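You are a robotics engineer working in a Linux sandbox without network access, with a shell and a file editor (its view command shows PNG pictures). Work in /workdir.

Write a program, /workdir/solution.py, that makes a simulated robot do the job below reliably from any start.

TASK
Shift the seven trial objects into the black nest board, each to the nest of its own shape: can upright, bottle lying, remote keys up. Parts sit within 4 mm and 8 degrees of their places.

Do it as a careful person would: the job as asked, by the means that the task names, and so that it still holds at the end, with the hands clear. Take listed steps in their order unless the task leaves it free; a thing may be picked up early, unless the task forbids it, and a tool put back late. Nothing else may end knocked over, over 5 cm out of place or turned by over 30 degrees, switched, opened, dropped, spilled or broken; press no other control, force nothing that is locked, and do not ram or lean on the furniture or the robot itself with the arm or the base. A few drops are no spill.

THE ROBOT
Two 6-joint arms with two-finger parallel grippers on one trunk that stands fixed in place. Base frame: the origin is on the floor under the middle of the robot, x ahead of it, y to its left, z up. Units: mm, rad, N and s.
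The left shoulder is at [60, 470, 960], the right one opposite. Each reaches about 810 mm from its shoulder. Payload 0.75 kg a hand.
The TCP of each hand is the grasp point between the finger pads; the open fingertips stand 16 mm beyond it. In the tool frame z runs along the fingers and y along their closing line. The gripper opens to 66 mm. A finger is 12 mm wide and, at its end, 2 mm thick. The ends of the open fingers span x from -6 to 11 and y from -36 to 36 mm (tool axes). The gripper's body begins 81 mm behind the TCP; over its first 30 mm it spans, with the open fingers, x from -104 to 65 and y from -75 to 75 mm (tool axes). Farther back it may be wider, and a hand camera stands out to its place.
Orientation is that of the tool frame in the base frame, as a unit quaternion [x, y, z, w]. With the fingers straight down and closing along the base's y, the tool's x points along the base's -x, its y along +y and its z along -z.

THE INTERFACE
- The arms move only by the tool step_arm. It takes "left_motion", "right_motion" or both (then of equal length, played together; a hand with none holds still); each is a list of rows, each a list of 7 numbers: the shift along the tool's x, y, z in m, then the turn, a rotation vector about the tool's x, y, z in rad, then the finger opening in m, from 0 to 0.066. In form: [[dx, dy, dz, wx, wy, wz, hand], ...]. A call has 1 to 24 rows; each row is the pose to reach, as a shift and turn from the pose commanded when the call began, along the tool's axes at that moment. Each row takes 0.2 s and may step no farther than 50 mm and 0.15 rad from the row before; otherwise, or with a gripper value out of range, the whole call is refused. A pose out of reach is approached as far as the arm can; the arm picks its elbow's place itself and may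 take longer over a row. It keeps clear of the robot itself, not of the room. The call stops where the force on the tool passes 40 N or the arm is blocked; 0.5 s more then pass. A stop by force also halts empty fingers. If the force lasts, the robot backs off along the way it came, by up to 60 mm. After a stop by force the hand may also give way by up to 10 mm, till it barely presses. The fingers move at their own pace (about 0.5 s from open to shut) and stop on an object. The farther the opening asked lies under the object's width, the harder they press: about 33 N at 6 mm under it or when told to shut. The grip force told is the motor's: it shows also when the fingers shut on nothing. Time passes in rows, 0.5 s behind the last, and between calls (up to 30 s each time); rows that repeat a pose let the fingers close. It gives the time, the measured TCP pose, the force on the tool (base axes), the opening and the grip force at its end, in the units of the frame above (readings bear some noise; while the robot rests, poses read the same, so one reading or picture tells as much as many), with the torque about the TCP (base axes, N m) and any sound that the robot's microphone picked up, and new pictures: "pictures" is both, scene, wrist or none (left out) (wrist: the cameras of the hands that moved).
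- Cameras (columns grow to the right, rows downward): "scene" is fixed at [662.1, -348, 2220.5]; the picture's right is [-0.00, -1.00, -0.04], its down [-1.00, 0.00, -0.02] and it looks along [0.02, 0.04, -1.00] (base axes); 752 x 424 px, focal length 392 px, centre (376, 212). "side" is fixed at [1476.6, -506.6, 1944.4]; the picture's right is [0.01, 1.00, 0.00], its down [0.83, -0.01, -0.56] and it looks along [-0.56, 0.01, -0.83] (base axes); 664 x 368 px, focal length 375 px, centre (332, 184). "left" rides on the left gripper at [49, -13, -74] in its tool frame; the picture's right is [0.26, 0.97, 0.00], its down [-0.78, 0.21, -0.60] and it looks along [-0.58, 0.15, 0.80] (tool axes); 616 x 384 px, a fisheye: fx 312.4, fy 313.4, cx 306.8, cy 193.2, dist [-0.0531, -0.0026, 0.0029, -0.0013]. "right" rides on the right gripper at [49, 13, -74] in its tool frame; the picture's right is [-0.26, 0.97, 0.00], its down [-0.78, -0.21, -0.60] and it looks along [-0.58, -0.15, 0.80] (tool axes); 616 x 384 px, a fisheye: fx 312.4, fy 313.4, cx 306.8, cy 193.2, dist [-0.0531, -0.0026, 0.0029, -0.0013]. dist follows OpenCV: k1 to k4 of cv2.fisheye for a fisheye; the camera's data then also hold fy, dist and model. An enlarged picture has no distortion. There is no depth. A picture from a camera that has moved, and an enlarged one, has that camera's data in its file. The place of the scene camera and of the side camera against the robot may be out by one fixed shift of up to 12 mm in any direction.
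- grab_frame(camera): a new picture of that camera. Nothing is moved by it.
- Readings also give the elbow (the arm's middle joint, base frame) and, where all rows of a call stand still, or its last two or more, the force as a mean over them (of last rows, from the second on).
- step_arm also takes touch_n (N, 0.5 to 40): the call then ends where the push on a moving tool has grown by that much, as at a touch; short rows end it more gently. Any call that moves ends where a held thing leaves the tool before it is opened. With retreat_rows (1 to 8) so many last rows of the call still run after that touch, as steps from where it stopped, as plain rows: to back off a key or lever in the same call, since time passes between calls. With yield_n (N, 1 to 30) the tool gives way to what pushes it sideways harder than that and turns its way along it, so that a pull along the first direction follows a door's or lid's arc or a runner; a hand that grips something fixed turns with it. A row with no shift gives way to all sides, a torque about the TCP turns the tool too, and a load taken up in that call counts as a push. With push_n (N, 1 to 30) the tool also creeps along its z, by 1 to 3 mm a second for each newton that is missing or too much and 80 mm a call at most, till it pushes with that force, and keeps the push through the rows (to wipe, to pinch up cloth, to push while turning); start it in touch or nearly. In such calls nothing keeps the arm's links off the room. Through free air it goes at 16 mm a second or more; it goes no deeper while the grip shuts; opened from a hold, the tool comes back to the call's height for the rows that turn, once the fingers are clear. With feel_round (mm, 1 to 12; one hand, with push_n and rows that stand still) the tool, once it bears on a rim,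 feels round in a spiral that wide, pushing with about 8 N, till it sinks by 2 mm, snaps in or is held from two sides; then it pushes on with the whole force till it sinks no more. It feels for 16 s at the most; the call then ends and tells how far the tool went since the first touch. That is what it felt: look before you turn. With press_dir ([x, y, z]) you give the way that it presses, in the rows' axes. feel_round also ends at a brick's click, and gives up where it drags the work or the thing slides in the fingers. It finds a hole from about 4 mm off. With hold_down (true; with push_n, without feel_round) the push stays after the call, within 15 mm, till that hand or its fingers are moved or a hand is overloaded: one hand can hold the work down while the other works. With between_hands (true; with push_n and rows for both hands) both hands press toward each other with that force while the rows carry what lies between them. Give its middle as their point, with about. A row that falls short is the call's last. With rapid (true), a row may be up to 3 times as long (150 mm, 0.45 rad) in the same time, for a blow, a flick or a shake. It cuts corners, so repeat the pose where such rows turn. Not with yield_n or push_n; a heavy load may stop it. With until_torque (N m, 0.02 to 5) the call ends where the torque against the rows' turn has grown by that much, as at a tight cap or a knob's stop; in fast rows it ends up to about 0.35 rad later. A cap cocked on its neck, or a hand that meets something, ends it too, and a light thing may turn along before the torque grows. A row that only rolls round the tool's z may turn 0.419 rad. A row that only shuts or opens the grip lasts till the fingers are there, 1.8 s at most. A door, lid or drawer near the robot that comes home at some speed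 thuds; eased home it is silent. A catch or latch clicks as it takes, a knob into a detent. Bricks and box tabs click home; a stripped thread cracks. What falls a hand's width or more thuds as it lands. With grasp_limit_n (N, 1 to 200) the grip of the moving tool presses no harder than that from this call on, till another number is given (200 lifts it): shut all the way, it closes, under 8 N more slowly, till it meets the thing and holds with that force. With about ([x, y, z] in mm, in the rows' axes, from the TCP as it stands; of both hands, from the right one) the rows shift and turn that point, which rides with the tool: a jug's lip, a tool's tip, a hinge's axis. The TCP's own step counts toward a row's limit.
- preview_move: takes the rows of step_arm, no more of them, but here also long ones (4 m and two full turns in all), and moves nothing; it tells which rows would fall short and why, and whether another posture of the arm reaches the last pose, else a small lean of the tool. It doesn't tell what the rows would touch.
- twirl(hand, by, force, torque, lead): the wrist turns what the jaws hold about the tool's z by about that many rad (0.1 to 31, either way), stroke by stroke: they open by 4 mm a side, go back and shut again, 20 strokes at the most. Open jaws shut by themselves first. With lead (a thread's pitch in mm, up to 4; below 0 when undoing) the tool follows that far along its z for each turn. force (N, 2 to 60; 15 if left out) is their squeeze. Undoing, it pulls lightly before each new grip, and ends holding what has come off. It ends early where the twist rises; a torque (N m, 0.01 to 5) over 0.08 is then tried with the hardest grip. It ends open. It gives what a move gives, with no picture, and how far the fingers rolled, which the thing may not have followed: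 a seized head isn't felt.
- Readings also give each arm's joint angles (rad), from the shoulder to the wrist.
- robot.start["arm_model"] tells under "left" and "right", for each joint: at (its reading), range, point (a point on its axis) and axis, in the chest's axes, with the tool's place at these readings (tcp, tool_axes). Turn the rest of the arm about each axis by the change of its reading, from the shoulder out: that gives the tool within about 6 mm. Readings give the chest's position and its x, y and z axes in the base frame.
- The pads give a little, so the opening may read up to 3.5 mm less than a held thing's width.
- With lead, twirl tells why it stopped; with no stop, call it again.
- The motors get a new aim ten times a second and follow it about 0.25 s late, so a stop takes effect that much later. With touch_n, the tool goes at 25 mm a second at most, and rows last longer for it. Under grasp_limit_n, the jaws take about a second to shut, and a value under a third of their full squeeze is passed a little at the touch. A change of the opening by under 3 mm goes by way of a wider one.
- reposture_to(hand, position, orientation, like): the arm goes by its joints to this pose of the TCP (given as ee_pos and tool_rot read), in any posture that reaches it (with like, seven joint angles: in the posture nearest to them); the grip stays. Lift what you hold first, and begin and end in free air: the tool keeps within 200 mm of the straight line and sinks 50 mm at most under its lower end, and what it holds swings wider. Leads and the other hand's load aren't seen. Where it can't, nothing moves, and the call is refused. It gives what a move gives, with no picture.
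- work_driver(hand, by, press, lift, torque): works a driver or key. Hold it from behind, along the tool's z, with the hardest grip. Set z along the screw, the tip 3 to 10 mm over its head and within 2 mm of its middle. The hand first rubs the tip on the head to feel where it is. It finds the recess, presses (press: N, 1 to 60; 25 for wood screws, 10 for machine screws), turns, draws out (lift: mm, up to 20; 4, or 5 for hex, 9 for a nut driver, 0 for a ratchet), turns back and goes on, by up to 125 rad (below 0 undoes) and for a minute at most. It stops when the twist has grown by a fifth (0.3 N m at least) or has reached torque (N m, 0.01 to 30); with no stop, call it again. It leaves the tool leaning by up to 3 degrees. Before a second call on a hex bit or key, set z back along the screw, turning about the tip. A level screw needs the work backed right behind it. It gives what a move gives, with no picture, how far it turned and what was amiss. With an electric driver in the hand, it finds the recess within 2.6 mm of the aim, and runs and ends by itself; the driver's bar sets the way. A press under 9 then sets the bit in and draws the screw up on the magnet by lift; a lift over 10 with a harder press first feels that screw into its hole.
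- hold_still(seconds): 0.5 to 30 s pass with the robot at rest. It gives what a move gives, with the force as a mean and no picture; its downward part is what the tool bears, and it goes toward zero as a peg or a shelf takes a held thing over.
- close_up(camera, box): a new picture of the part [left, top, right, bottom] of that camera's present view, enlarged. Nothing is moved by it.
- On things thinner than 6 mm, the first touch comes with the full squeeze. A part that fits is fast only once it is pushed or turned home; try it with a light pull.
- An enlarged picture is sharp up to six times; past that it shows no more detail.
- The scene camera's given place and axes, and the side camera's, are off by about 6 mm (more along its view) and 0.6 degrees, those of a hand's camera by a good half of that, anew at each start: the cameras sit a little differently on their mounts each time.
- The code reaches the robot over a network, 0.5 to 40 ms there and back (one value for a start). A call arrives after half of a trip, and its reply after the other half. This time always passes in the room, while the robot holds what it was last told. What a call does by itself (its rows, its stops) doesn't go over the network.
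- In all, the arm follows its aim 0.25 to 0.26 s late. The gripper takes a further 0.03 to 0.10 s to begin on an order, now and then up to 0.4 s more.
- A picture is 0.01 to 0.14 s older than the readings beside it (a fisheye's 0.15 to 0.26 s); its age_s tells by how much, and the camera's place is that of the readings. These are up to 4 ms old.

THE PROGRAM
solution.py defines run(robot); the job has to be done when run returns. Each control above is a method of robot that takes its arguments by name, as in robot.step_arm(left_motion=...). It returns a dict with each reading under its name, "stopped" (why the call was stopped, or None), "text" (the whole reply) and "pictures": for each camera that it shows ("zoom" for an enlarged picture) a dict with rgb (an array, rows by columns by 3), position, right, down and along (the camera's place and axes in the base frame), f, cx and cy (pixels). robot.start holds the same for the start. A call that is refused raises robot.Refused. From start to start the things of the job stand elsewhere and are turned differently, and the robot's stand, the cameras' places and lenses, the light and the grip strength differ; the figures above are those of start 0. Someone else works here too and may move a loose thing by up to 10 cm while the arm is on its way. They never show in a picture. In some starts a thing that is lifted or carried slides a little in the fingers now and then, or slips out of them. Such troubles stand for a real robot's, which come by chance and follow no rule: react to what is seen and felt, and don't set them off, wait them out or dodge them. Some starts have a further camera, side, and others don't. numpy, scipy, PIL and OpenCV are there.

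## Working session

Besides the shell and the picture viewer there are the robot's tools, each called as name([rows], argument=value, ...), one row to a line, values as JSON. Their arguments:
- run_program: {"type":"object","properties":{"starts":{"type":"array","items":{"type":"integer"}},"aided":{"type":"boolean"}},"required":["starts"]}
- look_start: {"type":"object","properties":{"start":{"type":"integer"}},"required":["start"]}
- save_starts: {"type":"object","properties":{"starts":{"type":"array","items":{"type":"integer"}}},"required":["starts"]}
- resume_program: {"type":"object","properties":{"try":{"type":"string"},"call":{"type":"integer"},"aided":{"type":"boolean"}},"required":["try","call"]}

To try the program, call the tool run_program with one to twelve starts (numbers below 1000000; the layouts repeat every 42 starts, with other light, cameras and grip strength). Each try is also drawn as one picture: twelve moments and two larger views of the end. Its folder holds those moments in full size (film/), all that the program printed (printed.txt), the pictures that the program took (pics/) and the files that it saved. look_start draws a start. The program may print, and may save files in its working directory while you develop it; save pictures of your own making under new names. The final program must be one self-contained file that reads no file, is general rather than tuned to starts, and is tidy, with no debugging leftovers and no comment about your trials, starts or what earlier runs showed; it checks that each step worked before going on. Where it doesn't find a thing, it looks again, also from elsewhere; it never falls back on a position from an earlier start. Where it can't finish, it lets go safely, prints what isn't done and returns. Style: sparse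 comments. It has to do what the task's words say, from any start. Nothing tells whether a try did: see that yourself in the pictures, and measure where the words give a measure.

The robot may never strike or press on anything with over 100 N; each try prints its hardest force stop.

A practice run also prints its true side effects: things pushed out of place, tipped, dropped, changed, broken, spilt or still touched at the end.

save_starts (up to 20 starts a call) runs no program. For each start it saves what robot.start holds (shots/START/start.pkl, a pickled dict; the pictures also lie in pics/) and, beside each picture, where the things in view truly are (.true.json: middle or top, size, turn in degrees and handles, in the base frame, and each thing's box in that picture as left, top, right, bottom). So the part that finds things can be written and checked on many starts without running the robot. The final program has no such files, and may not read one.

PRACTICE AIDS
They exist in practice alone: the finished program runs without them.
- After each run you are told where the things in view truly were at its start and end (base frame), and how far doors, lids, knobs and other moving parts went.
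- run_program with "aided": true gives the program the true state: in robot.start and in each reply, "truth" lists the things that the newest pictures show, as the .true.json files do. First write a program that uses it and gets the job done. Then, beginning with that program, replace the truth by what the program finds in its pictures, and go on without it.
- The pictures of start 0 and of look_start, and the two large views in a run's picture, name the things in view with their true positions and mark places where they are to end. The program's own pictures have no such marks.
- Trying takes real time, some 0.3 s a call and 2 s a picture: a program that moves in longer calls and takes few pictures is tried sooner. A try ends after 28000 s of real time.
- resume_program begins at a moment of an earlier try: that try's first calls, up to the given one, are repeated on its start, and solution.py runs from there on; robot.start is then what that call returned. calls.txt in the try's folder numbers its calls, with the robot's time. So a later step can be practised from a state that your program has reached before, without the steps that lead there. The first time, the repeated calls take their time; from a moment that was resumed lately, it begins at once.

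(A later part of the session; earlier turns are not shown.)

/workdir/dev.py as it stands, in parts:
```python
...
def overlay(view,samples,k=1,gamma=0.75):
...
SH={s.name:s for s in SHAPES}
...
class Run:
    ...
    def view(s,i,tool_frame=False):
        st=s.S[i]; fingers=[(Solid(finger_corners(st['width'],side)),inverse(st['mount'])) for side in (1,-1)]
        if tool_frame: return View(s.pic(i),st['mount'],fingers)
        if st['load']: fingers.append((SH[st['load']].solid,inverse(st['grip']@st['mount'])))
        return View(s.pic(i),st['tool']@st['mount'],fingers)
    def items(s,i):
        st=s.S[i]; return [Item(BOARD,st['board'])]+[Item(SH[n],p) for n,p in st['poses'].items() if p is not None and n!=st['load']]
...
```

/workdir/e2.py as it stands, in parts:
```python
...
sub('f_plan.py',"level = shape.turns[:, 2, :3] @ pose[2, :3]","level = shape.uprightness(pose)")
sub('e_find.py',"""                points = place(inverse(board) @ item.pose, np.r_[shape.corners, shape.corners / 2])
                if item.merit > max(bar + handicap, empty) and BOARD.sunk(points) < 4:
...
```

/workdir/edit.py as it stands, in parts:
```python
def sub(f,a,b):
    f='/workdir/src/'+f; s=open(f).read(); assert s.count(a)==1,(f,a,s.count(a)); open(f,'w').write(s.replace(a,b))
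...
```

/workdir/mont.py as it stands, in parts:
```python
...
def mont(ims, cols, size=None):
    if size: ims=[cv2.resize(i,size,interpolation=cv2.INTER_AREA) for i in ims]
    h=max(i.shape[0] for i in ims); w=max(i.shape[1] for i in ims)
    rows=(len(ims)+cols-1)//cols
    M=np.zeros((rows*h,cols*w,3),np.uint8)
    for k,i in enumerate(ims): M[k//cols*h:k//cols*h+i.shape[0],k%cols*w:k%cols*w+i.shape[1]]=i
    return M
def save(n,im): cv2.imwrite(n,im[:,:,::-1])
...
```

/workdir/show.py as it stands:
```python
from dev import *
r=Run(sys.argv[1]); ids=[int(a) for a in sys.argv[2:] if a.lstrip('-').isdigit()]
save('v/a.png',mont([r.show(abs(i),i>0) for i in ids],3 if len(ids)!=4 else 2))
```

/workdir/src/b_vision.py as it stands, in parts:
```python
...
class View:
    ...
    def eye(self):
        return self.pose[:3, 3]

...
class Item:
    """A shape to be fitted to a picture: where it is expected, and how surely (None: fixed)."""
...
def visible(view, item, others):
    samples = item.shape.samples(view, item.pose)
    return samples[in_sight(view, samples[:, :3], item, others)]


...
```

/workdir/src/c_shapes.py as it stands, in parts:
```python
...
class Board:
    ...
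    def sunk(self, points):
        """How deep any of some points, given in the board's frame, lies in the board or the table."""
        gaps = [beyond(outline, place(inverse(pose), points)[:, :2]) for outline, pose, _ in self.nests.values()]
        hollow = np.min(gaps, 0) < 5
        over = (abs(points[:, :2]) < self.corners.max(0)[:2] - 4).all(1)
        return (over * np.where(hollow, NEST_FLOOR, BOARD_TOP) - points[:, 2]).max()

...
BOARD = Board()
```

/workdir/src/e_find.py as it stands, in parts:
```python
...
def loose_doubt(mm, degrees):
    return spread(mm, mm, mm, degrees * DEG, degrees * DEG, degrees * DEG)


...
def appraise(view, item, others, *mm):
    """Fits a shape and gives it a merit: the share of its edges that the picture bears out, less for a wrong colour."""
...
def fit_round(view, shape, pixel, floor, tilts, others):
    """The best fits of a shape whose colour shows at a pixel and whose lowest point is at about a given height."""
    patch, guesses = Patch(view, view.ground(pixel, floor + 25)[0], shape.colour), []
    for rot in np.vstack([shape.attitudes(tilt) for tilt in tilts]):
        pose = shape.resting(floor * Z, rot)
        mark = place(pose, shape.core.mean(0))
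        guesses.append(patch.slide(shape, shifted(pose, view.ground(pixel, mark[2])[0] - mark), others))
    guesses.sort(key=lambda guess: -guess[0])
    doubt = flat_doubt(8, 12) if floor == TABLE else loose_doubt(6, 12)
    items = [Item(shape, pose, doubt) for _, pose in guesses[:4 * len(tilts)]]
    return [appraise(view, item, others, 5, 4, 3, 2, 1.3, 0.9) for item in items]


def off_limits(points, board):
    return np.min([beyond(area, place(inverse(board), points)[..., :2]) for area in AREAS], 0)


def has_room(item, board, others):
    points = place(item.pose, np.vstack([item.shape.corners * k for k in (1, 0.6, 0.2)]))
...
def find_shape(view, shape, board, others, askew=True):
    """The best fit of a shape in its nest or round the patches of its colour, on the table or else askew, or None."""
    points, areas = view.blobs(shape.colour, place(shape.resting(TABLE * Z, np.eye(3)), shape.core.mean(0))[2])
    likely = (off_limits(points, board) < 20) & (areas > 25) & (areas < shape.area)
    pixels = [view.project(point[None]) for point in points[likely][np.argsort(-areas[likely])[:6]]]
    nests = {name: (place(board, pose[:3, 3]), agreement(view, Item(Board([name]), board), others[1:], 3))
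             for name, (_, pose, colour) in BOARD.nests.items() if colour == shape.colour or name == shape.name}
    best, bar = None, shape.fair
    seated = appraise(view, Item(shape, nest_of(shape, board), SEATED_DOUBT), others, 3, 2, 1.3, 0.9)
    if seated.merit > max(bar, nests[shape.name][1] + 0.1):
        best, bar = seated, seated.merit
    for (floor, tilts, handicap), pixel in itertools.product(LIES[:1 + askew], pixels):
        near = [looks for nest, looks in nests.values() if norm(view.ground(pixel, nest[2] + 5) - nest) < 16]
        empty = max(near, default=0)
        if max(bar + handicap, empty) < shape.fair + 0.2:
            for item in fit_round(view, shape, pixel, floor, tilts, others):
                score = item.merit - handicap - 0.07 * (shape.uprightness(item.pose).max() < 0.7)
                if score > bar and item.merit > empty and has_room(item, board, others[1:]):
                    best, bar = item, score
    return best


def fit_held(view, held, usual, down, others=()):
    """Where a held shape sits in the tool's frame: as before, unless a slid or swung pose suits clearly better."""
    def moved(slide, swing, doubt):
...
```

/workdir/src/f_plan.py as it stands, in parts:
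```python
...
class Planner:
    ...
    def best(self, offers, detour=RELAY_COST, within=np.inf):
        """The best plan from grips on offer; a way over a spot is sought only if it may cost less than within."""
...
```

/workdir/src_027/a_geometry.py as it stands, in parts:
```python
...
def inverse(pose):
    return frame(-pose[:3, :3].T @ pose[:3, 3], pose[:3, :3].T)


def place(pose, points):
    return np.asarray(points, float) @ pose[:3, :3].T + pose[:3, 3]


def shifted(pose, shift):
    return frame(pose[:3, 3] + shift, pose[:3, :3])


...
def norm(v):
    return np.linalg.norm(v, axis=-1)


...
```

View /workdir/v/a.png

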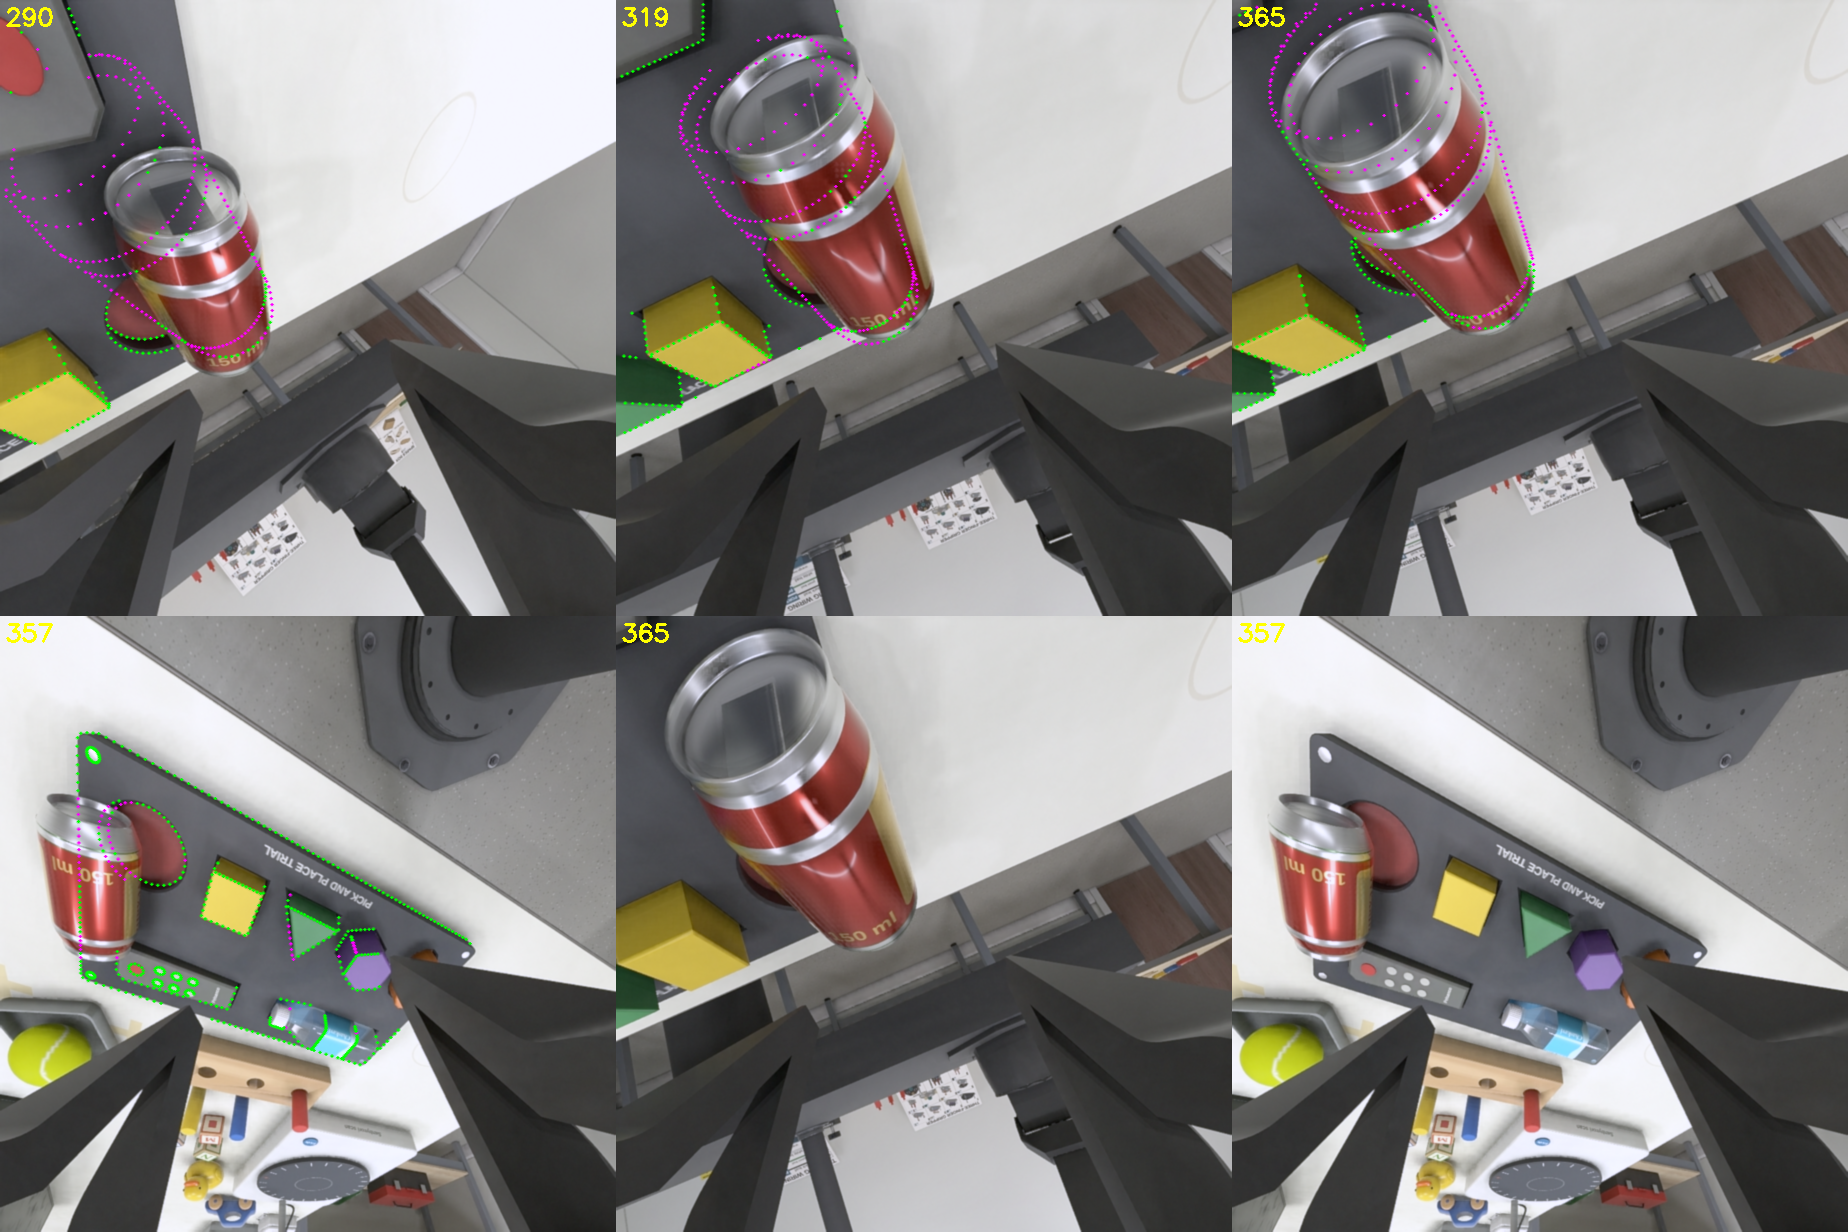

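```bash
cd /workdir && cat devlog.py | head -80; cat > t9.py <<'E'
from dev import *
r=Run('028_start70'); can=SH['can']; ims=[]
for i in (290,319,348,365,377,389):
    v=r.view(i); its=r.items(i); st=r.S[i]
    others=[m for m in its if m.shape is not can]; p=st['poses']['can']
    if p is None: print(i,'none'); continue
    print(i,'f',v.f,'dist',norm(p[:3,3]-v.eye),place(inverse(st['board']),p[:3,3]),p[:3,2])
    for doubt,mm in ((loose_doubt(3,5),(4,3,2,1)),(loose_doubt(5,7),(8,6,4,3,2,1)),(loose_doubt(8,10),(14,11,8,6,4,3,2,1))):
        m=appraise(v,Item(can,p,doubt),others,*mm)
        print('   ',mm,round(m.match,2),m.seen,place(inverse(st['board']),m.pose[:3,3]),m.pose[:3,2])
    ims.append(overlay(v,visible(v,m,others)))
save('v/a.png',mont(ims,3))
E
python3 t9.py
```

```text
import pickle, time, traceback
_LOG=[]; _NOTES=[]; _run=run
def note(*a):
    _NOTES.append('%3d '%(len(_LOG)-1)+' '.join(np.array2string(x,precision=1,suppress_small=True,max_line_width=200) if isinstance(x,np.ndarray) else '%.2f'%x if isinstance(x,float) else str(x) for x in a))
def _pack(r):
    r=dict(r); r['pictures']={k:dict(p,rgb=cv2.imencode('.png',p['rgb'])[1]) for k,p in (r.get('pictures') or {}).items()}
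    return r
class _Rec:
    def __init__(s,r):
        s._r=r; s.Refused=r.Refused; s.start=dict(r.start)
        if 'scene' not in (s.start.get('pictures') or {}):
            s.start['pictures']={}
            for c in ('scene','side'):
                try: s.start['pictures'].update(r.grab_frame(camera=c)['pictures'])
                except r.Refused: pass
        _LOG.append(('start',{},_pack(s.start)))
    def __getattr__(s,n):
        def f(**k):
            try: r=getattr(s._r,n)(**k)
            except s.Refused as e: _LOG.append((n,k,str(e))); raise
            _LOG.append((n,k,_pack(r))); return r
        return f
def run(robot):
    try: _run(_Rec(robot))
    except Exception: _NOTES.append(traceback.format_exc()); print('CRASH',_NOTES[-1][-400:])
    finally:
        _NOTES.append('cpu %.0f'%time.process_time())
        pickle.dump(_LOG,open('log.pkl','wb')); pickle.dump(_STATES,open('states.pkl','wb')); open('notes.txt','w').write('\n'.join(_NOTES)+'\n')
_STATES={}
def _watch(name):
    old=getattr(Job,name)
    def new(job,*a,**k):
        try: return old(job,*a,**k)
        finally:
            arm=job.arm; _STATES[len(_LOG)-1]=dict(arm=arm.name,tool=arm.tool,mount=arm.mount,width=arm.width,board=job.board,poses={t.name:t.pose for t in job.things},load=job.load and job.load.name,grip=job.load and inverse(job.held.pose),error=arm.error)
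    setattr(Job,name,new)
for _n in ('locate','measure_load'): _watch(_n)
290 f 297.5 dist 132.77339756888955 [   3.32 -126.33   39.94] [0.94 0.34 0.  ]
    (4, 3, 2, 1) 0.15 263 [   3.19 -127.33   39.35] [ 0.95  0.3  -0.  ]
    (8, 6, 4, 3, 2, 1) 0.15 277 [   1.98 -127.88   41.5 ] [ 0.97  0.23 -0.02]
    (14, 11, 8, 6, 4, 3, 2, 1) 0.26 265 [  -2.76 -131.09   39.91] [ 0.99  0.11 -0.09]
319 f 297.5 dist 136.88661742345096 [ -17.19 -127.32   36.1 ] [1.   0.04 0.02]
    (4, 3, 2, 1) 0.23 284 [ -17.9  -129.65   34.82] [0.99 0.1  0.03]
    (8, 6, 4, 3, 2, 1) 0.38 253 [ -22.93 -131.65   28.98] [1.   0.05 0.02]
    (14, 11, 8, 6, 4, 3, 2, 1) 0.56 302 [ -19.04 -134.33   37.26] [1.   0.04 0.05]
348 f 297.5 dist 131.2281939770976 [ -17.19 -127.45   36.23] [1.   0.04 0.02]
    (4, 3, 2, 1) 0.24 283 [ -17.46 -129.37   35.48] [1.   0.09 0.03]
    (8, 6, 4, 3, 2, 1) 0.35 266 [ -23.49 -131.32   29.64] [1.   0.05 0.  ]
    (14, 11, 8, 6, 4, 3, 2, 1) 0.43 298 [ -20.51 -132.51   34.41] [1.   0.01 0.08]
365 f 297.5 dist 130.22110642653865 [ -14.95 -135.99   37.12] [1.   0.07 0.05]
    (4, 3, 2, 1) 0.35 281 [ -17.82 -134.19   34.26] [1.   0.06 0.03]
    (8, 6, 4, 3, 2, 1) 0.42 276 [ -20.44 -134.15   32.63] [1.   0.07 0.03]
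    (14, 11, 8, 6, 4, 3, 2, 1) 0.62 318 [ -18.21 -134.42   41.24] [1.   0.05 0.02]
377 f 297.5 dist 131.3375735105947 [ -15.47 -136.25   37.18] [1.   0.07 0.05]
    (4, 3, 2, 1) 0.33 303 [ -17.39 -134.65   35.83] [1.   0.03 0.05]
    (8, 6, 4, 3, 2, 1) 0.39 279 [ -20.31 -134.15   33.23] [1.   0.06 0.03]
    (14, 11, 8, 6, 4, 3, 2, 1) 0.61 315 [ -18.06 -134.42   41.39] [1.   0.05 0.02]
389 f 297.5 dist 143.62412510437332 [ -19.51 -134.41   32.79] [1.   0.07 0.04]
    (4, 3, 2, 1) 0.4 270 [ -19.47 -134.4    32.75] [1.   0.07 0.04]
    (8, 6, 4, 3, 2, 1) 0.64 304 [ -17.43 -134.58   42.16] [1.   0.05 0.02]
    (14, 11, 8, 6, 4, 3, 2, 1) 0.6 305 [ -17.65 -134.55   41.56] [1.   0.05 0.03]
```

View /workdir/v/a.png

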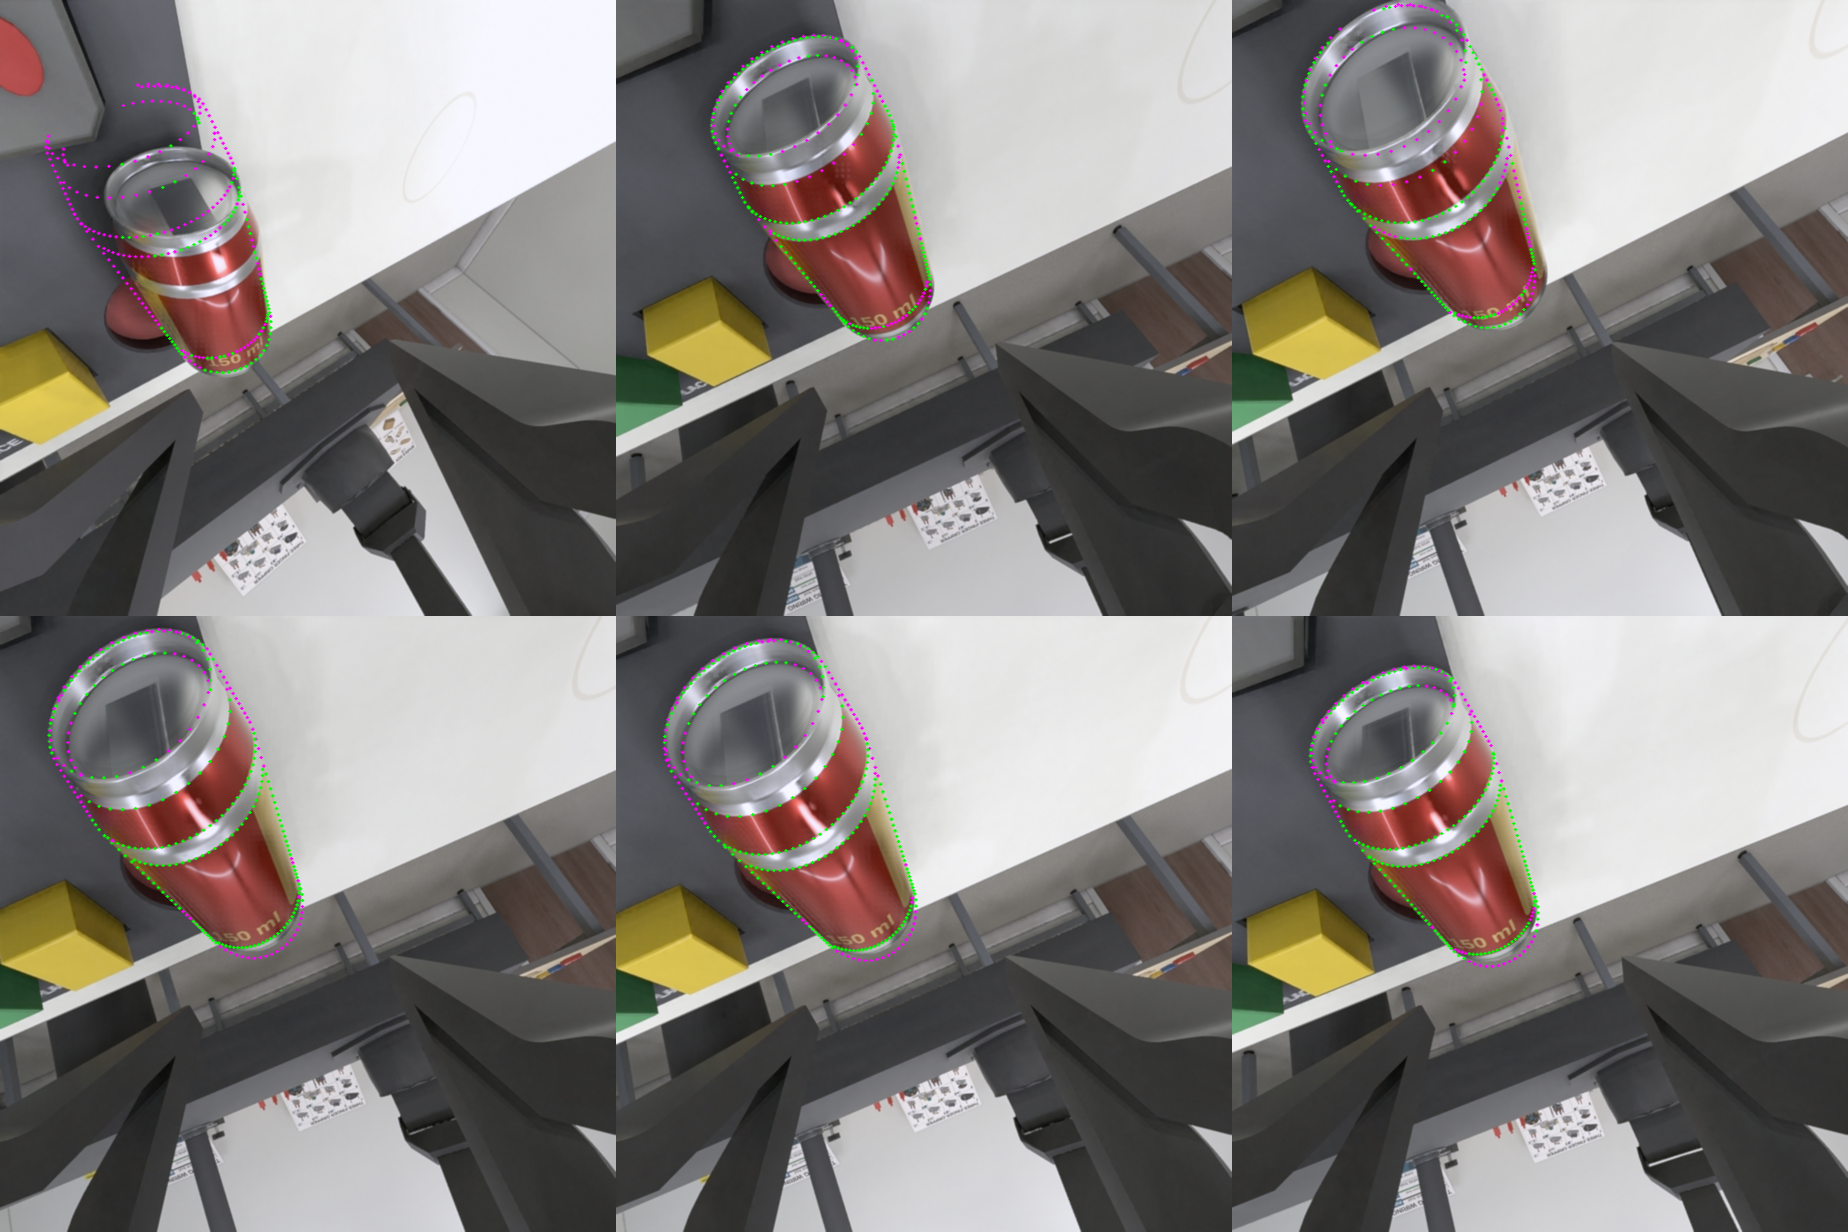

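```bash
cd /workdir && cat src/f_plan.py
```

```text
from e_find import *
# ---------------------------------------------------------------- planning

TILTS = np.arange(-54, 55, 6) * DEG
SKEWS = np.array([-12, -6, 0, 6, 12]) * DEG
PLAY = 5.0
RELAY_COST, TIPPING_COST = 3.0, 4.0


def box(x0, x1, y0, y1, top):
    return np.array([(x, y, top) for x in (x0, x1) for y in (y0, y1)], float)


def grid(xs, ys, z, step):
    xs, ys = (np.linspace(a, b, int((b - a) / step) + 2) for a, b in (xs, ys))
    return np.array([(x, y, z) for x in xs for y in ys])


def hand_points():
    """Points over the hand's underside, and for each the side to which it moves as the fingers open."""
    cuts = np.column_stack([np.interp(np.r_[-16:25:5, 32:70:9], -FINGER[:, 0], column) for column in FINGER.T])
    finger = np.array([(x, y, z) for z, x0, x1, _, y in cuts for x in np.linspace(x0, x1, 3 if z > -20 else 5)] +
                      [(x, y, z) for z, x0, x1, y, _ in cuts for x in (x0, x1)])
    body = np.vstack([grid((-38, 38), (-75, 75), -81, 16), grid((-104, -45), (-30, 30), -81, 16),
                      grid((40, 65), (-28, 28), -60, 16), box(-104, 65, -30, 30, -111), box(-38, 38, -75, 75, -111),
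                      box(52, 65, -28, 28, -86)])
    sides = np.r_[np.ones(len(finger)), -np.ones(len(finger)), np.zeros(len(body))]
    return np.vstack([finger, finger * [1, -1, 1], body]), sides


HAND_POINTS, HAND_SIDES = hand_points()
PAD_POINTS = np.array([(PAD[0] + x, 0, z) for x in (-5, 0, 5) for z in (2, PAD[2], TIP[2])])
# Room kept free: round the robot's own mounting, and, in the board's frame, for what stands behind the board.
MOUNTING = box(100, 195, -700, 700, 862)
BEHIND_BOARD = [box(123, 500, -330, 135, 32), box(147, 500, -330, 114, 82), box(110, 500, -330, -115, 74),
                box(218, 500, 110, 400, 50)]
SPARE_TABLE = grid((-85, 165), (195, 375), 0, 25)
TABLE_EDGES = np.array([(-120, -400), (500, -400), (500, 405), (-120, 405)], float)


class Relief:
    """The heights of all that stands on the table, widened by a tight, an easy and a wide margin."""

    CORNER, CELL = np.array([100.0, -700.0]), 1.5

    def __init__(self, bodies):
        heights = np.full((900, 560), TABLE, np.float32)
        for corners in sorted(bodies, key=lambda c: c[:, 2].max()):
            hull = cv2.convexHull(((corners[:, :2] - self.CORNER) / self.CELL * 16).astype(np.int32))
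            cv2.fillConvexPoly(heights, hull, float(corners[:, 2].max()), shift=4)
        discs = [cv2.getStructuringElement(cv2.MORPH_ELLIPSE, (n, n)) for n in (3, 11)]
        self.tight, self.easy = (cv2.dilate(heights, kernel) for kernel in discs)
        self.wide = cv2.dilate(heights, np.ones((25, 25)))

    def under(self, heights, points):
        cells = np.clip((points[..., :2] - self.CORNER) / self.CELL + 0.5, 0, [559, 899]).astype(int)
        return heights[cells[..., 1], cells[..., 0]] - points[..., 2]

    def sunk(self, heights, poses, openings):
        """How deep the hand would be in something at each pose."""
        points = HAND_POINTS @ poses[:, :3, :3].transpose(0, 2, 1) + poses[:, None, :3, 3]
        points += (HAND_SIDES * np.reshape(openings, (-1, 1)) / 2)[..., None] * poses[:, None, :3, 1]
        return (self.under(heights, points) + 0.07 * norm(HAND_POINTS - TIP)).max(1) - 1


def grips_of(shape, pose, skews=(0,)):
    """Tool poses in the shape's frame that grip it as it lies, with the widths gripped and their costs.

    The tool tilts about the closing axis; a skew leans that axis too, which gains reach.
    """
    heights = place(pose, shape.corners)[:, 2]
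    found = []
    for axis, middle, cost in shape.holds:
        way = pose[:3, :3] @ axis
        if abs(way[2]) > 0.45 or abs(pose[2, :3] @ middle) > 18:
            continue
        for y, tilt, depth, skew in itertools.product((way, -way), TILTS, shape.depths, skews):
            x = np.cross(Z, y) / norm(np.cross(Z, y))
            rot = spin(skew * x) @ np.column_stack([x, y, np.cross(x, y)]) @ rot_y(tilt)
            floor = heights.min() + 6.5 + abs(skew) * (np.ptp(shape.corners @ axis) / 2 + PLAY)
            tip = max(floor, heights.max() - depth) + 5 * abs(np.sin(tilt))
            grip = inverse(pose) @ frame(np.r_[(place(pose, middle) - rot @ PAD)[:2], tip - rot[2] @ TIP], rot)
            extra = 0.7 * (depth < shape.depths[0]) + 14 * abs(skew) + 8 * way[2] ** 2
            found.append((grip, shape.solid.span(place(grip, PAD_POINTS), grip[:3, 1]), cost + extra))
    return [np.array(column) for column in zip(*found)] or [np.zeros((0, 4, 4)), np.zeros(0), np.zeros(0)]


def off_the_board(tools, board):
    """How much higher a tool must stay over a nest so that its fingertips clear the board."""
    tips = tools[..., 2, 3] + tools[..., 2, :3] @ TIP - 5 * abs(tools[..., 2, 0]) - 18 * abs(tools[..., 2, 1])
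    return np.maximum(0, board[2, 3] + BOARD_TOP + 1.5 - tips)


def effort(arm, relief, tools, widths):
    """The cost of each tool pose for an arm; infinite where it is out of reach or not clear."""
    q, far = arm.joints_for(frame(20 * Z) @ tools)
    lean = np.arccos(np.clip(-tools[:, 2, 2], -1, 1))
    cost = (lean / (32 * DEG)) ** 2 * np.where(tools[:, 2, 0] < 0, 1.3, 1) + (np.maximum(far - 555, 0) / 35) ** 2
    cost += 0.03 * q[:, 5] ** 2 + 60 * np.maximum(q[:, 1] - 1.13, 0)
    fine = (q[:, 1] < 1.175) & (q[:, 4] > 0.4) & (q[:, 4] < 2.05) & (abs(q[:, 5]) < 2.8)
    wrist = tools[:, :3, 3] - HAND * tools[:, :3, 2]
    fine &= norm(np.maximum(wrist - MOUNTING.max(0), 0)[:, ::2]) > 85
    cost[~fine | (far > 591) | (far < 200) | (lean > 58 * DEG)] = np.inf
    for heights, penalty in ((relief.tight, np.inf), (relief.easy, 1.0)):
        some = np.flatnonzero(np.isfinite(cost))
        for part in np.array_split(some, len(some) // 2000 + 1):
            cost[part[relief.sunk(heights, tools[part], widths[part] + 2 * PLAY) > 0]] += penalty
    return cost


class Plan:
    """One carry: the arm, its grip in the thing's frame, and the pose at which the thing is put down."""

    def __init__(self, cost=np.inf, arm=None, grip=None, width=0.0, goal=None, to_nest=False):
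        self.cost, self.arm, self.grip, self.width, self.goal, self.to_nest = cost, arm, grip, width, goal, to_nest


class Planner:
    """Plans the way of one shape to its nest, straight or by way of a free spot where it is gripped anew."""

    def __init__(self, shape, pose, arms, board, relief):
        self.shape, self.pose, self.arms, self.board, self.relief = shape, pose, arms, board, relief
        self.nest = nest_of(shape, board)
        level = shape.uprightness(pose)
        self.turns = shape.turns[level > level.max() - 0.5]

    def offers(self, skews):
        grips, widths, costs = grips_of(self.shape, self.pose, skews)
        return [(arm, grips, widths, costs + effort(arm, self.relief, self.pose @ grips, widths)) for arm in self.arms]

    def nesting(self, arm, grips, widths):
        tools = self.nest @ grips
        lift = off_the_board(tools, self.board)
        tools[:, 2, 3] += lift
        return effort(arm, self.relief, tools, widths) + np.where(lift > 6.5, np.inf, 0.1 * lift)

    def cheapest(self, arm, spots, grips, widths, costs):
        """For each spot, the cost and index of the best of a few grips of each lean."""
        lean = np.round(grips[:, 2, 0] * 10) + 100 * np.round(grips[:, 2, 1] * 2)
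        order = [k for k in np.argsort(costs) if np.isfinite(costs[k])]
        few = np.array([k for level in set(lean) for k in [k for k in order if lean[k] == level][:2]], int)
        if not len(few):
            return np.full(len(spots), np.inf), np.zeros(len(spots), int)
        tools = (spots[:, None] @ grips[few]).reshape(-1, 4, 4)
        total = effort(arm, self.relief, tools, np.tile(widths[few], len(spots))).reshape(len(spots), -1) + costs[few]
        return total.min(1), few[total.argmin(1)]

    def spots(self):
        """Upright poses on free table, each with the cost of going on from there to the nest."""
        spots = np.array([self.board @ self.shape.resting(point, rot_z(a * DEG))
                          for point in SPARE_TABLE for a in range(0, 360, 24)])
        foot = grid((-60, 60), (-27, 27), 0, 7)
        foot = foot[self.shape.solid.gap(frame(), foot) < 4]
        feet = foot @ spots[:, :3, :3].transpose(0, 2, 1) + spots[:, None, :3, 3]
        feet[..., 2] = TABLE + 1
        inside = beyond(TABLE_EDGES, place(inverse(self.board), feet)[..., :2]).max(1) < -10
        spots = spots[inside & (self.relief.under(self.relief.easy, feet).max(1) < 0)]
        grips, widths, costs = grips_of(self.shape, self.nest)
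        onward = [self.cheapest(arm, spots, grips, widths, costs + self.nesting(arm, grips, widths))[0]
                  for arm in self.arms]
        return spots, np.min(onward, 0)

    def set_downs(self, grips, costs):
        """The ways to stand the shape up from some grips: each one's grip, turn, cost, and whether it stays tipped."""
        index = np.repeat(np.flatnonzero(np.isfinite(costs)), len(self.turns))
        turns = np.tile(self.turns, (len(index) // len(self.turns), 1, 1))
        fingers, rims = (turns @ grips[index])[:, :3, 2], self.shape.tipped
        tipped = fingers[:, 2] > -0.6
        turns[tipped] = rims[(fingers[tipped] @ rims[:, 2, :3].T).argmin(1)] @ turns[tipped]
        keep = (turns @ grips[index])[:, 2, 2] < -0.53
        return index[keep], turns[keep], (costs[index] + TIPPING_COST * tipped)[keep], tipped[keep]

    def best(self, offers, detour=RELAY_COST, within=np.inf):
        """The best plan from grips on offer; a way over a spot is sought only if it may cost less than within."""
        plan, legs = Plan(), []
        for arm, grips, widths, costs in offers:
            index, turns, costs, tipped = self.set_downs(grips, costs)
            if len(index):
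                grips, widths = grips[index], widths[index]
                legs.append((arm, grips, turns, widths, costs))
                total = np.where(tipped, np.inf, costs + self.nesting(arm, turns @ grips, widths))
                k = total.argmin()
                if total[k] < plan.cost:
                    plan = Plan(total[k], arm, grips[k], widths[k], self.nest @ turns[k], True)
        if legs and min(plan.cost, within) > detour + min(leg[-1].min() for leg in legs):
            spots, onward = self.spots()
            spots, onward = spots[np.isfinite(onward)], onward[np.isfinite(onward)]
            for arm, grips, turns, widths, costs in legs if len(spots) else ():
                total, which = self.cheapest(arm, spots, turns @ grips, widths, costs)
                total += onward + detour
                n, k = total.argmin(), which[total.argmin()]
                if total[n] < plan.cost:
                    plan = Plan(total[n], arm, grips[k], widths[k], spots[n] @ turns[k])
        return plan
```

```bash
cd /workdir && cat src/h_job.py
```

```text
from g_table import *
# ---------------------------------------------------------------- the job

RIM = BOARD_TOP - NEST_FLOOR
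EMPTY_HAND = 12.0
MOST_STEPS, MOST_TRIES = 70, 8


class Job(Table):
    """Carries the things to their nests, one at a time."""

    def __init__(self, robot):
        super().__init__(robot)
        self.plan = self.origin = None
        self.misses = 0

    def sunk(self, relief, poses):
        """How deep the hand or its load would be in something, with a wide margin."""
        depth = relief.sunk(relief.wide, poses, max(self.arm.opening, self.arm.width)).max()
        if self.load:
            corners = place(self.held.pose, self.load.shape.corners)
            points = np.vstack([corners * k + corners.mean(0) * (1 - k) for k in (1, 0.5)])
            depth = max(depth, max(relief.under(relief.wide, place(pose, points)).max() for pose in poses))
        return depth

    def travel(self, pose):
        """Goes up, across as low as is safe, and down to a pose."""
        arm, relief = self.arm, self.relief()
        start = arm.tool
        level = min(start[2, 3], pose[2, 3])
        for _ in range(4):
            ends = [shifted(end, max(0, level - end[2, 3]) * Z) for end in (start, pose)]
            joints = np.linspace(*(arm.joints_for(end)[0] for end in ends), 30)
            lack = self.sunk(relief, np.array([arm.tool_at(q) for q in joints])) + 14
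            if lack < 1:
                break
            level += lack
        if ends[0][2, 3] > start[2, 3] + 3:
            arm.move(ends[0])
        arm.sweep(joints[-1])
        arm.move(pose)

    # -- picking

    def pick(self, thing, plan):
        """Takes a thing up, unless a close look shows that the plan no longer fits."""
        arm, planned, finds = plan.arm, thing.pose, self.finds
        self.prepare(arm)
        relief, grasp = self.relief(thing), (thing.pose @ plan.grip)[None]
        play = next((mm for mm in (11, 8) if relief.sunk(relief.easy, grasp, plan.width + 2 * mm)[0] <= 0), PLAY)
        arm.opening = min(OPEN, plan.width + 2 * play)
        for clear in (40, 6):
            if self.finds > finds:
                return
            grasp = thing.pose @ plan.grip
            above = place(thing.pose, thing.shape.corners)[:, 2].max() + clear - place(grasp, TIP)[2]
            if clear > 10:
                self.travel(shifted(grasp, max(above, self.sunk(self.relief(), grasp[None]) + 14) * Z))
            else:
                arm.move(shifted(grasp, above * Z), 12)
            shown = self.sight(thing)
            change = twist_to(planned, thing.pose)
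            if thing.seated or norm(change[:3]) > 6 or norm(change[3:]) > 8 * DEG:
                return
        thing.tries += 1
        if self.finds > finds or not shown:
            return
        grasp = thing.pose @ plan.grip
        arm.move(shifted(grasp, 0.5 * above * Z), 8)
        arm.move(grasp, 8)
        note('grasp', twist_to(grasp, arm.tool) * [1, 1, 1, 1 / DEG, 1 / DEG, 1 / DEG])
        if arm.tool[2, 3] > grasp[2, 3] + 7:
            raise Setback('the fingers do not get round the %s' % thing.name)
        arm.set_opening(0)
        note('width', arm.width, plan.width)
        if not -5 < arm.width - plan.width < 3:
            self.release(plan.width + 2 * play)
            raise Setback('the %s is not gripped well' % thing.name)
        held = inverse(arm.tool) @ thing.pose
        held[1, 3] = inverse(plan.grip)[1, 3]
        self.load, self.held, self.plan = thing, Item(thing.shape, held), plan
        self.origin, self.misses = thing.pose, 0
        self.measure_load(70 if norm(thing.pose[:3, 3] - nest_of(thing.shape, self.board)[:3, 3]) < 60 else 25)

    def load_view(self):
        """A picture in the tool's frame; the load's nest, of the same colour, is no backdrop to measure against."""
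        if self.arm.width < EMPTY_HAND:
            raise Setback('the %s has slipped out' % self.load.name)
        view = self.arm.snap()
        outline, pose, _ = BOARD.nests[self.load.name]
        nest = place(inverse(self.arm.tool) @ self.board @ pose, at_height(grown(outline, 3), 0, RIM))
        view.backdrop = nest if ((nest - view.eye) @ view.pose[:3, 2]).min() > 8 else None
        return view

    def measure_load(self, lift):
        """Rises from the table or the board and measures how the load is held."""
        self.arm.rise(lift)
        shape = self.load.shape
        usual = 0.82 if shape.name == 'can' else 0.93
        item = fit_held(self.load_view(), Item(shape, self.held.pose, GRIPPED_DOUBT), usual, -self.arm.tool[2, :3])
        note('HELD', self.load.name, item.seen, item.match, twist_to(self.held.pose, item.pose) * [1, 1, 1, 1 / DEG, 1 / DEG, 1 / DEG], self.arm.width)
        if item.match > 0.35:
            self.held = item

    def watch_load(self):
        """Takes a picture for the arm's and the load's pose; returns it, and whether it shows the load well."""
        view, before, tool = self.load_view(), self.held, self.arm.tool
        doubt = GRIPPED_DOUBT if before.error is None else before.error + loose_doubt(0.15, 0.2)
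        board = [Item(BOARD, inverse(tool) @ self.board)]
        item = fit_held(view, Item(before.shape, before.pose, doubt), before.match, -tool[2, :3], board)
        note('held', self.load.name, item.seen, item.match, twist_to(before.pose, item.pose) * [1, 1, 1, 1 / DEG, 1 / DEG, 1 / DEG], self.arm.width)
        still = norm(twist_to(before.pose, item.pose)[:3]) < 2
        sure = item.match > (0.6 * before.match if still else before.match - 0.15) or self.misses > 1
        if sure:
            item.match, self.held = before.match, item
        return self.locate(view)[0], sure

    # -- putting down

    def put(self, plan):
        """Lowers the load onto its goal, aiming by the hand's camera, and lets go if it gets there."""
        arm, thing, finds = self.arm, self.load, self.finds
        rim = RIM * plan.to_nest

        def aim(height):
            tool = plan.goal @ inverse(self.held.pose)
            return shifted(tool, max(height, off_the_board(tool, self.board) * plan.to_nest) * Z)

        top = max(rim + 22, self.sunk(self.relief(), aim(0)[None]) + 6)
        self.travel(aim(top))
        for step, height in enumerate([rim + 22] * int(top > rim + 45) + [rim + 7, rim + 3]):
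            view, sure = self.watch_load()
            if step == 0:
                self.search(view, [other for other in self.standing() if not other.seated])
            if self.finds > finds or (plan.to_nest and not sure):
                return False
            arm.move(aim(height), 6)
            note('aim', height, twist_to(aim(height), arm.tool) * [1, 1, 1, 1 / DEG, 1 / DEG, 1 / DEG])
        for height in (5, 0.5)[not plan.to_nest:]:
            arm.move(aim(height), 4)
            note('down', height, twist_to(aim(height), arm.tool) * [1, 1, 1, 1 / DEG, 1 / DEG, 1 / DEG])
            if arm.tool[2, 3] > aim(height)[2, 3] + 3.5:
                break
        if plan.to_nest:
            self.watch_load()
            pose, gap = arm.tool @ self.held.pose, (aim(0) @ self.held.pose - plan.goal)[2, 3]
            drop = min(pose[2, 3] - plan.goal[2, 3], gap + 2, 5.5)
            note('bottom', twist_to(plan.goal, pose) * [1, 1, 1, 1 / DEG, 1 / DEG, 1 / DEG], gap)
            if not self.sits(thing.shape, shifted(pose, -drop * Z)):
                return False
        relief, tool = self.relief(), arm.tool[None]
        play = next((mm for mm in (8, 6) if relief.sunk(relief.tight, tool, arm.width + 2 * mm + 4)[0] <= 2), PLAY)
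        thing.pose, thing.doubt = plan.goal, SEATED_DOUBT if plan.to_nest else flat_doubt(1.5, 1.5)
        self.release(arm.width + 1.5 + 2 * play)
        if not self.sight(thing):
            thing.seated = plan.to_nest
        return True

    def release(self, opening):
        """Lets go and rises; fingers above and below a tipped thing are drawn back level, which lets it down."""
        arm, self.load = self.arm, None
        if abs(arm.tool[2, 1]) > 0.6:
            arm.set_opening(arm.width + 6)
            back = -arm.tool[:3, 2] * [1, 1, 0]
            arm.move(shifted(arm.tool, 32 * back / norm(back) + 3 * Z), 5)
        arm.set_opening(opening)
        arm.rise(50)

    def replan(self):
        """A plan for the load as it is really held: the one in hand if that still suits, or else back where it was."""
        arm, plan, grip = self.arm, self.plan, inverse(self.held.pose)[None]
        planner = Planner(self.load.shape, arm.tool @ self.held.pose, self.arms, self.board, self.relief())
        width = np.array([arm.width + 1])
        if not (self.misses or plan.to_nest) and effort(arm, planner.relief, plan.goal @ grip, width)[0] < np.inf:
            return plan
        plan = planner.best([(arm, grip, width, np.zeros(1))], RELAY_COST + 2 if self.misses < 4 else -20)
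        return plan if np.isfinite(plan.cost) and self.misses < 6 else Plan(goal=self.origin)

    # -- order of work

    def choose(self):
        """The thing to move next and its plan: the easiest, but the tall can as early as may be."""
        best, lowest = (None, None), np.inf
        for skews in ((0,), SKEWS):
            for thing in self.standing():
                if not thing.seated and thing.tries < MOST_TRIES:
                    extra = 0.3 * thing.tries - 5 * (thing.name == 'can')
                    planner = Planner(thing.shape, thing.pose, self.arms, self.board, self.relief(thing))
                    offers = planner.offers(skews)
                    for *_, costs in offers:
                        costs += max(0, thing.tries - 1) * np.random.default_rng(thing.tries).random(len(costs))
                    plan = planner.best(offers, within=lowest - extra)
                    if plan.cost + extra < lowest:
                        best, lowest = (thing, plan), plan.cost + extra
            if lowest < 6.5:
                break
        return best

    def step(self):
        """Makes one attempt at one carry; False if there is none left to make."""
        if not self.load:
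            thing, plan = self.choose()
            if thing is None:
                return False
            note('PLAN', thing.name, plan.arm.name, plan.cost, plan.to_nest, np.arcsin((thing.pose @ plan.grip)[2, :2]) / DEG)
            self.pick(thing, plan)
        if self.load:
            if self.put(self.replan()):
                self.glance()
            else:
                note('MISS')
                self.misses += 1
                self.measure_load(50)
        return True

    def recover(self, afresh):
        """Gets the hand clear after a setback and finds out how things stand."""
        arm = self.arm
        if self.load and arm.width > EMPTY_HAND:
            self.misses += 1
            self.measure_load(40)
            return
        if self.load:
            self.load.pose = arm.tool
            self.load.lose()
            self.load = None
        elif arm.opening < arm.width - 3 and arm.width > EMPTY_HAND:
            self.release(arm.width + 2 * PLAY)
        if afresh:
            self.forget()
        self.survey()

    def finish(self):
        """Leaves the hands empty and clear."""
        for action in (lambda: self.load and self.put(Plan(goal=self.origin)), lambda: self.load and self.release(OPEN),
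                       lambda: self.use(None)):
            try:
                action()
            except Exception as trouble:
                print('While clearing up:', trouble)

    def run(self):
        upset, setbacks, reviews = True, 0, 0
        for _ in range(MOST_STEPS):
            try:
                if upset:
                    self.recover(setbacks % 4 == 3)
                    upset = False
                if self.board is not None and self.step():
                    setbacks = 0
                    continue
                reviews += 1
                if (self.board is not None and self.review()) or reviews > 3:
                    break
                upset, setbacks = True, reviews + 1
            except Exception as trouble:
                note('TROUBLE', trouble if isinstance(trouble, (Setback, Stopped)) else traceback.format_exc())
                print('Setback:', trouble)
                upset, setbacks = True, setbacks + 1
        self.finish()
        left = [thing.name for thing in self.things if not thing.seated]
        print('Not in their nests: ' + ', '.join(left) if left else 'All seven objects are in their nests.')


def run(robot):
    Job(robot).run()
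```

```bash
cd /workdir && cp -r src src_028 && cat edit.py && cat > /tmp/e.py <<'E'
import sys; sys.path.insert(0,'/workdir')
from edit import *
sub('e_find.py','''    items = [Item(shape, pose, doubt) for _, pose in guesses[:4 * len(tilts)]]
    return [appraise(view, item, others, 5, 4, 3, 2, 1.3, 0.9) for item in items]
''','''    items = [Item(shape, pose, doubt) for _, pose in guesses[:4 * len(tilts)]]
    return [appraise(view, item, others, 5, 4, 3, 2, 1.3, 0.9) for item in items]


def fit_near(view, shape, pose, others):
    """The best fit of a shape that lies askew within about a centimetre of a pose."""
    items = [Item(shape, shifted(pose, by), loose_doubt(8, 10)) for by in 7 * np.r_[np.eye(3), -np.eye(3)]]
    return max((appraise(view, item, others, 14, 11, 8, 6, 4, 3, 2, 1) for item in items), key=lambda item: item.merit)
''')
sub('e_find.py','''                    best, bar = item, score
    return best
''','''                    best, bar = item, score
    if best and best is not seated:
        sight = best.pose[:3, 3] - view.eye
        best.pose = shifted(best.pose, sight / sight[2] * max(0, BOARD.sunk(place(inverse(board) @ best.pose, shape.corners))))
    return best
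''')
E
python3 /tmp/e.py; cat > t9.py <<'E'
from dev import *
r=Run('028_start70'); can=SH['can']; ims=[]
for i in (290,319,348,365,377,389):
    v=r.view(i); its=r.items(i); st=r.S[i]
    others=[m for m in its if m.shape is not can]; p=st['poses']['can']
    t=time.time(); m=fit_near(v,can,p,others)
    print(i,round(m.merit,2),m.seen,place(inverse(st['board']),m.pose[:3,3]),m.pose[:3,2],round(time.time()-t,2))
    t=time.time(); m=find_shape(v,can,st['board'],others)
    print('    ',m and (round(m.merit,2),place(inverse(st['board']),m.pose[:3,3]),m.pose[:3,2]),round(time.time()-t,2))
for i in (48,50,296,298,301,304,307,310,357,373,385,398,413):
    if i not in r.S: continue
    v=r.view(i); its=r.items(i); st=r.S[i]
    others=[m for m in its if m.shape is not can]
    t=time.time(); m=find_shape(v,can,st['board'],others)
    print(i,m and (round(m.merit,2),place(inverse(st['board']),m.pose[:3,3]),m.pose[:3,2]),round(time.time()-t,2))
E
python3 t9.py
```

```text
def sub(f,a,b):
    f='/workdir/src/'+f; s=open(f).read(); assert s.count(a)==1,(f,a,s.count(a)); open(f,'w').write(s.replace(a,b))
def cut(f,a,b,new):
    f='/workdir/src/'+f; s=open(f).read(); assert s.count(a)==1,(f,a,s.count(a)); i=s.index(a); j=s.index(b,i+1) if b else len(s); open(f,'w').write(s[:i]+new+s[j:])
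290 0.26 280 [  -0.81 -129.79   42.81] [ 0.99  0.14 -0.03] 0.58
     None 10.38
319 0.62 306 [ -18.1  -134.36   40.51] [1.   0.04 0.02] 0.58
     None 8.44
348 0.6 304 [ -18.12 -134.29   39.93] [1.   0.04 0.03] 0.61
     None 8.59
365 0.62 317 [ -18.16 -134.41   41.34] [1.   0.05 0.02] 0.62
     None 5.71
377 0.63 314 [ -18.1  -134.48   41.32] [1.   0.05 0.02] 0.6
     None 5.38
389 0.64 307 [ -17.31 -134.62   42.44] [1.   0.05 0.02] 0.63
     None 8.51
48 None 9.56
50 (np.float64(0.78), array([   2.23, -124.9 ,   41.32]), array([0.94, 0.35, 0.03])) 7.36
296 None 10.54
298 None 13.13
301 None 6.61
304 None 0.09
307 None 3.56
310 None 9.63
357 (np.float64(0.83), array([ -17.18, -134.44,   40.93]), array([1.  , 0.07, 0.05])) 12.45
373 (np.float64(0.77), array([ -17.5 , -134.63,   40.9 ]), array([1.  , 0.07, 0.05])) 12.69
385 (np.float64(0.8), array([ -17.66, -134.61,   41.06]), array([1.  , 0.07, 0.05])) 12.36
398 (np.float64(0.82), array([ -17.14, -134.52,   40.93]), array([1.  , 0.07, 0.05])) 12.56
413 (np.float64(0.84), array([ -16.77, -134.6 ,   39.92]), array([1.  , 0.05, 0.06])) 4.29
```

```bash
cd /workdir && python3 show.py 028_start70 48 50 296 298 301 310
```

```text
(no output)
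```

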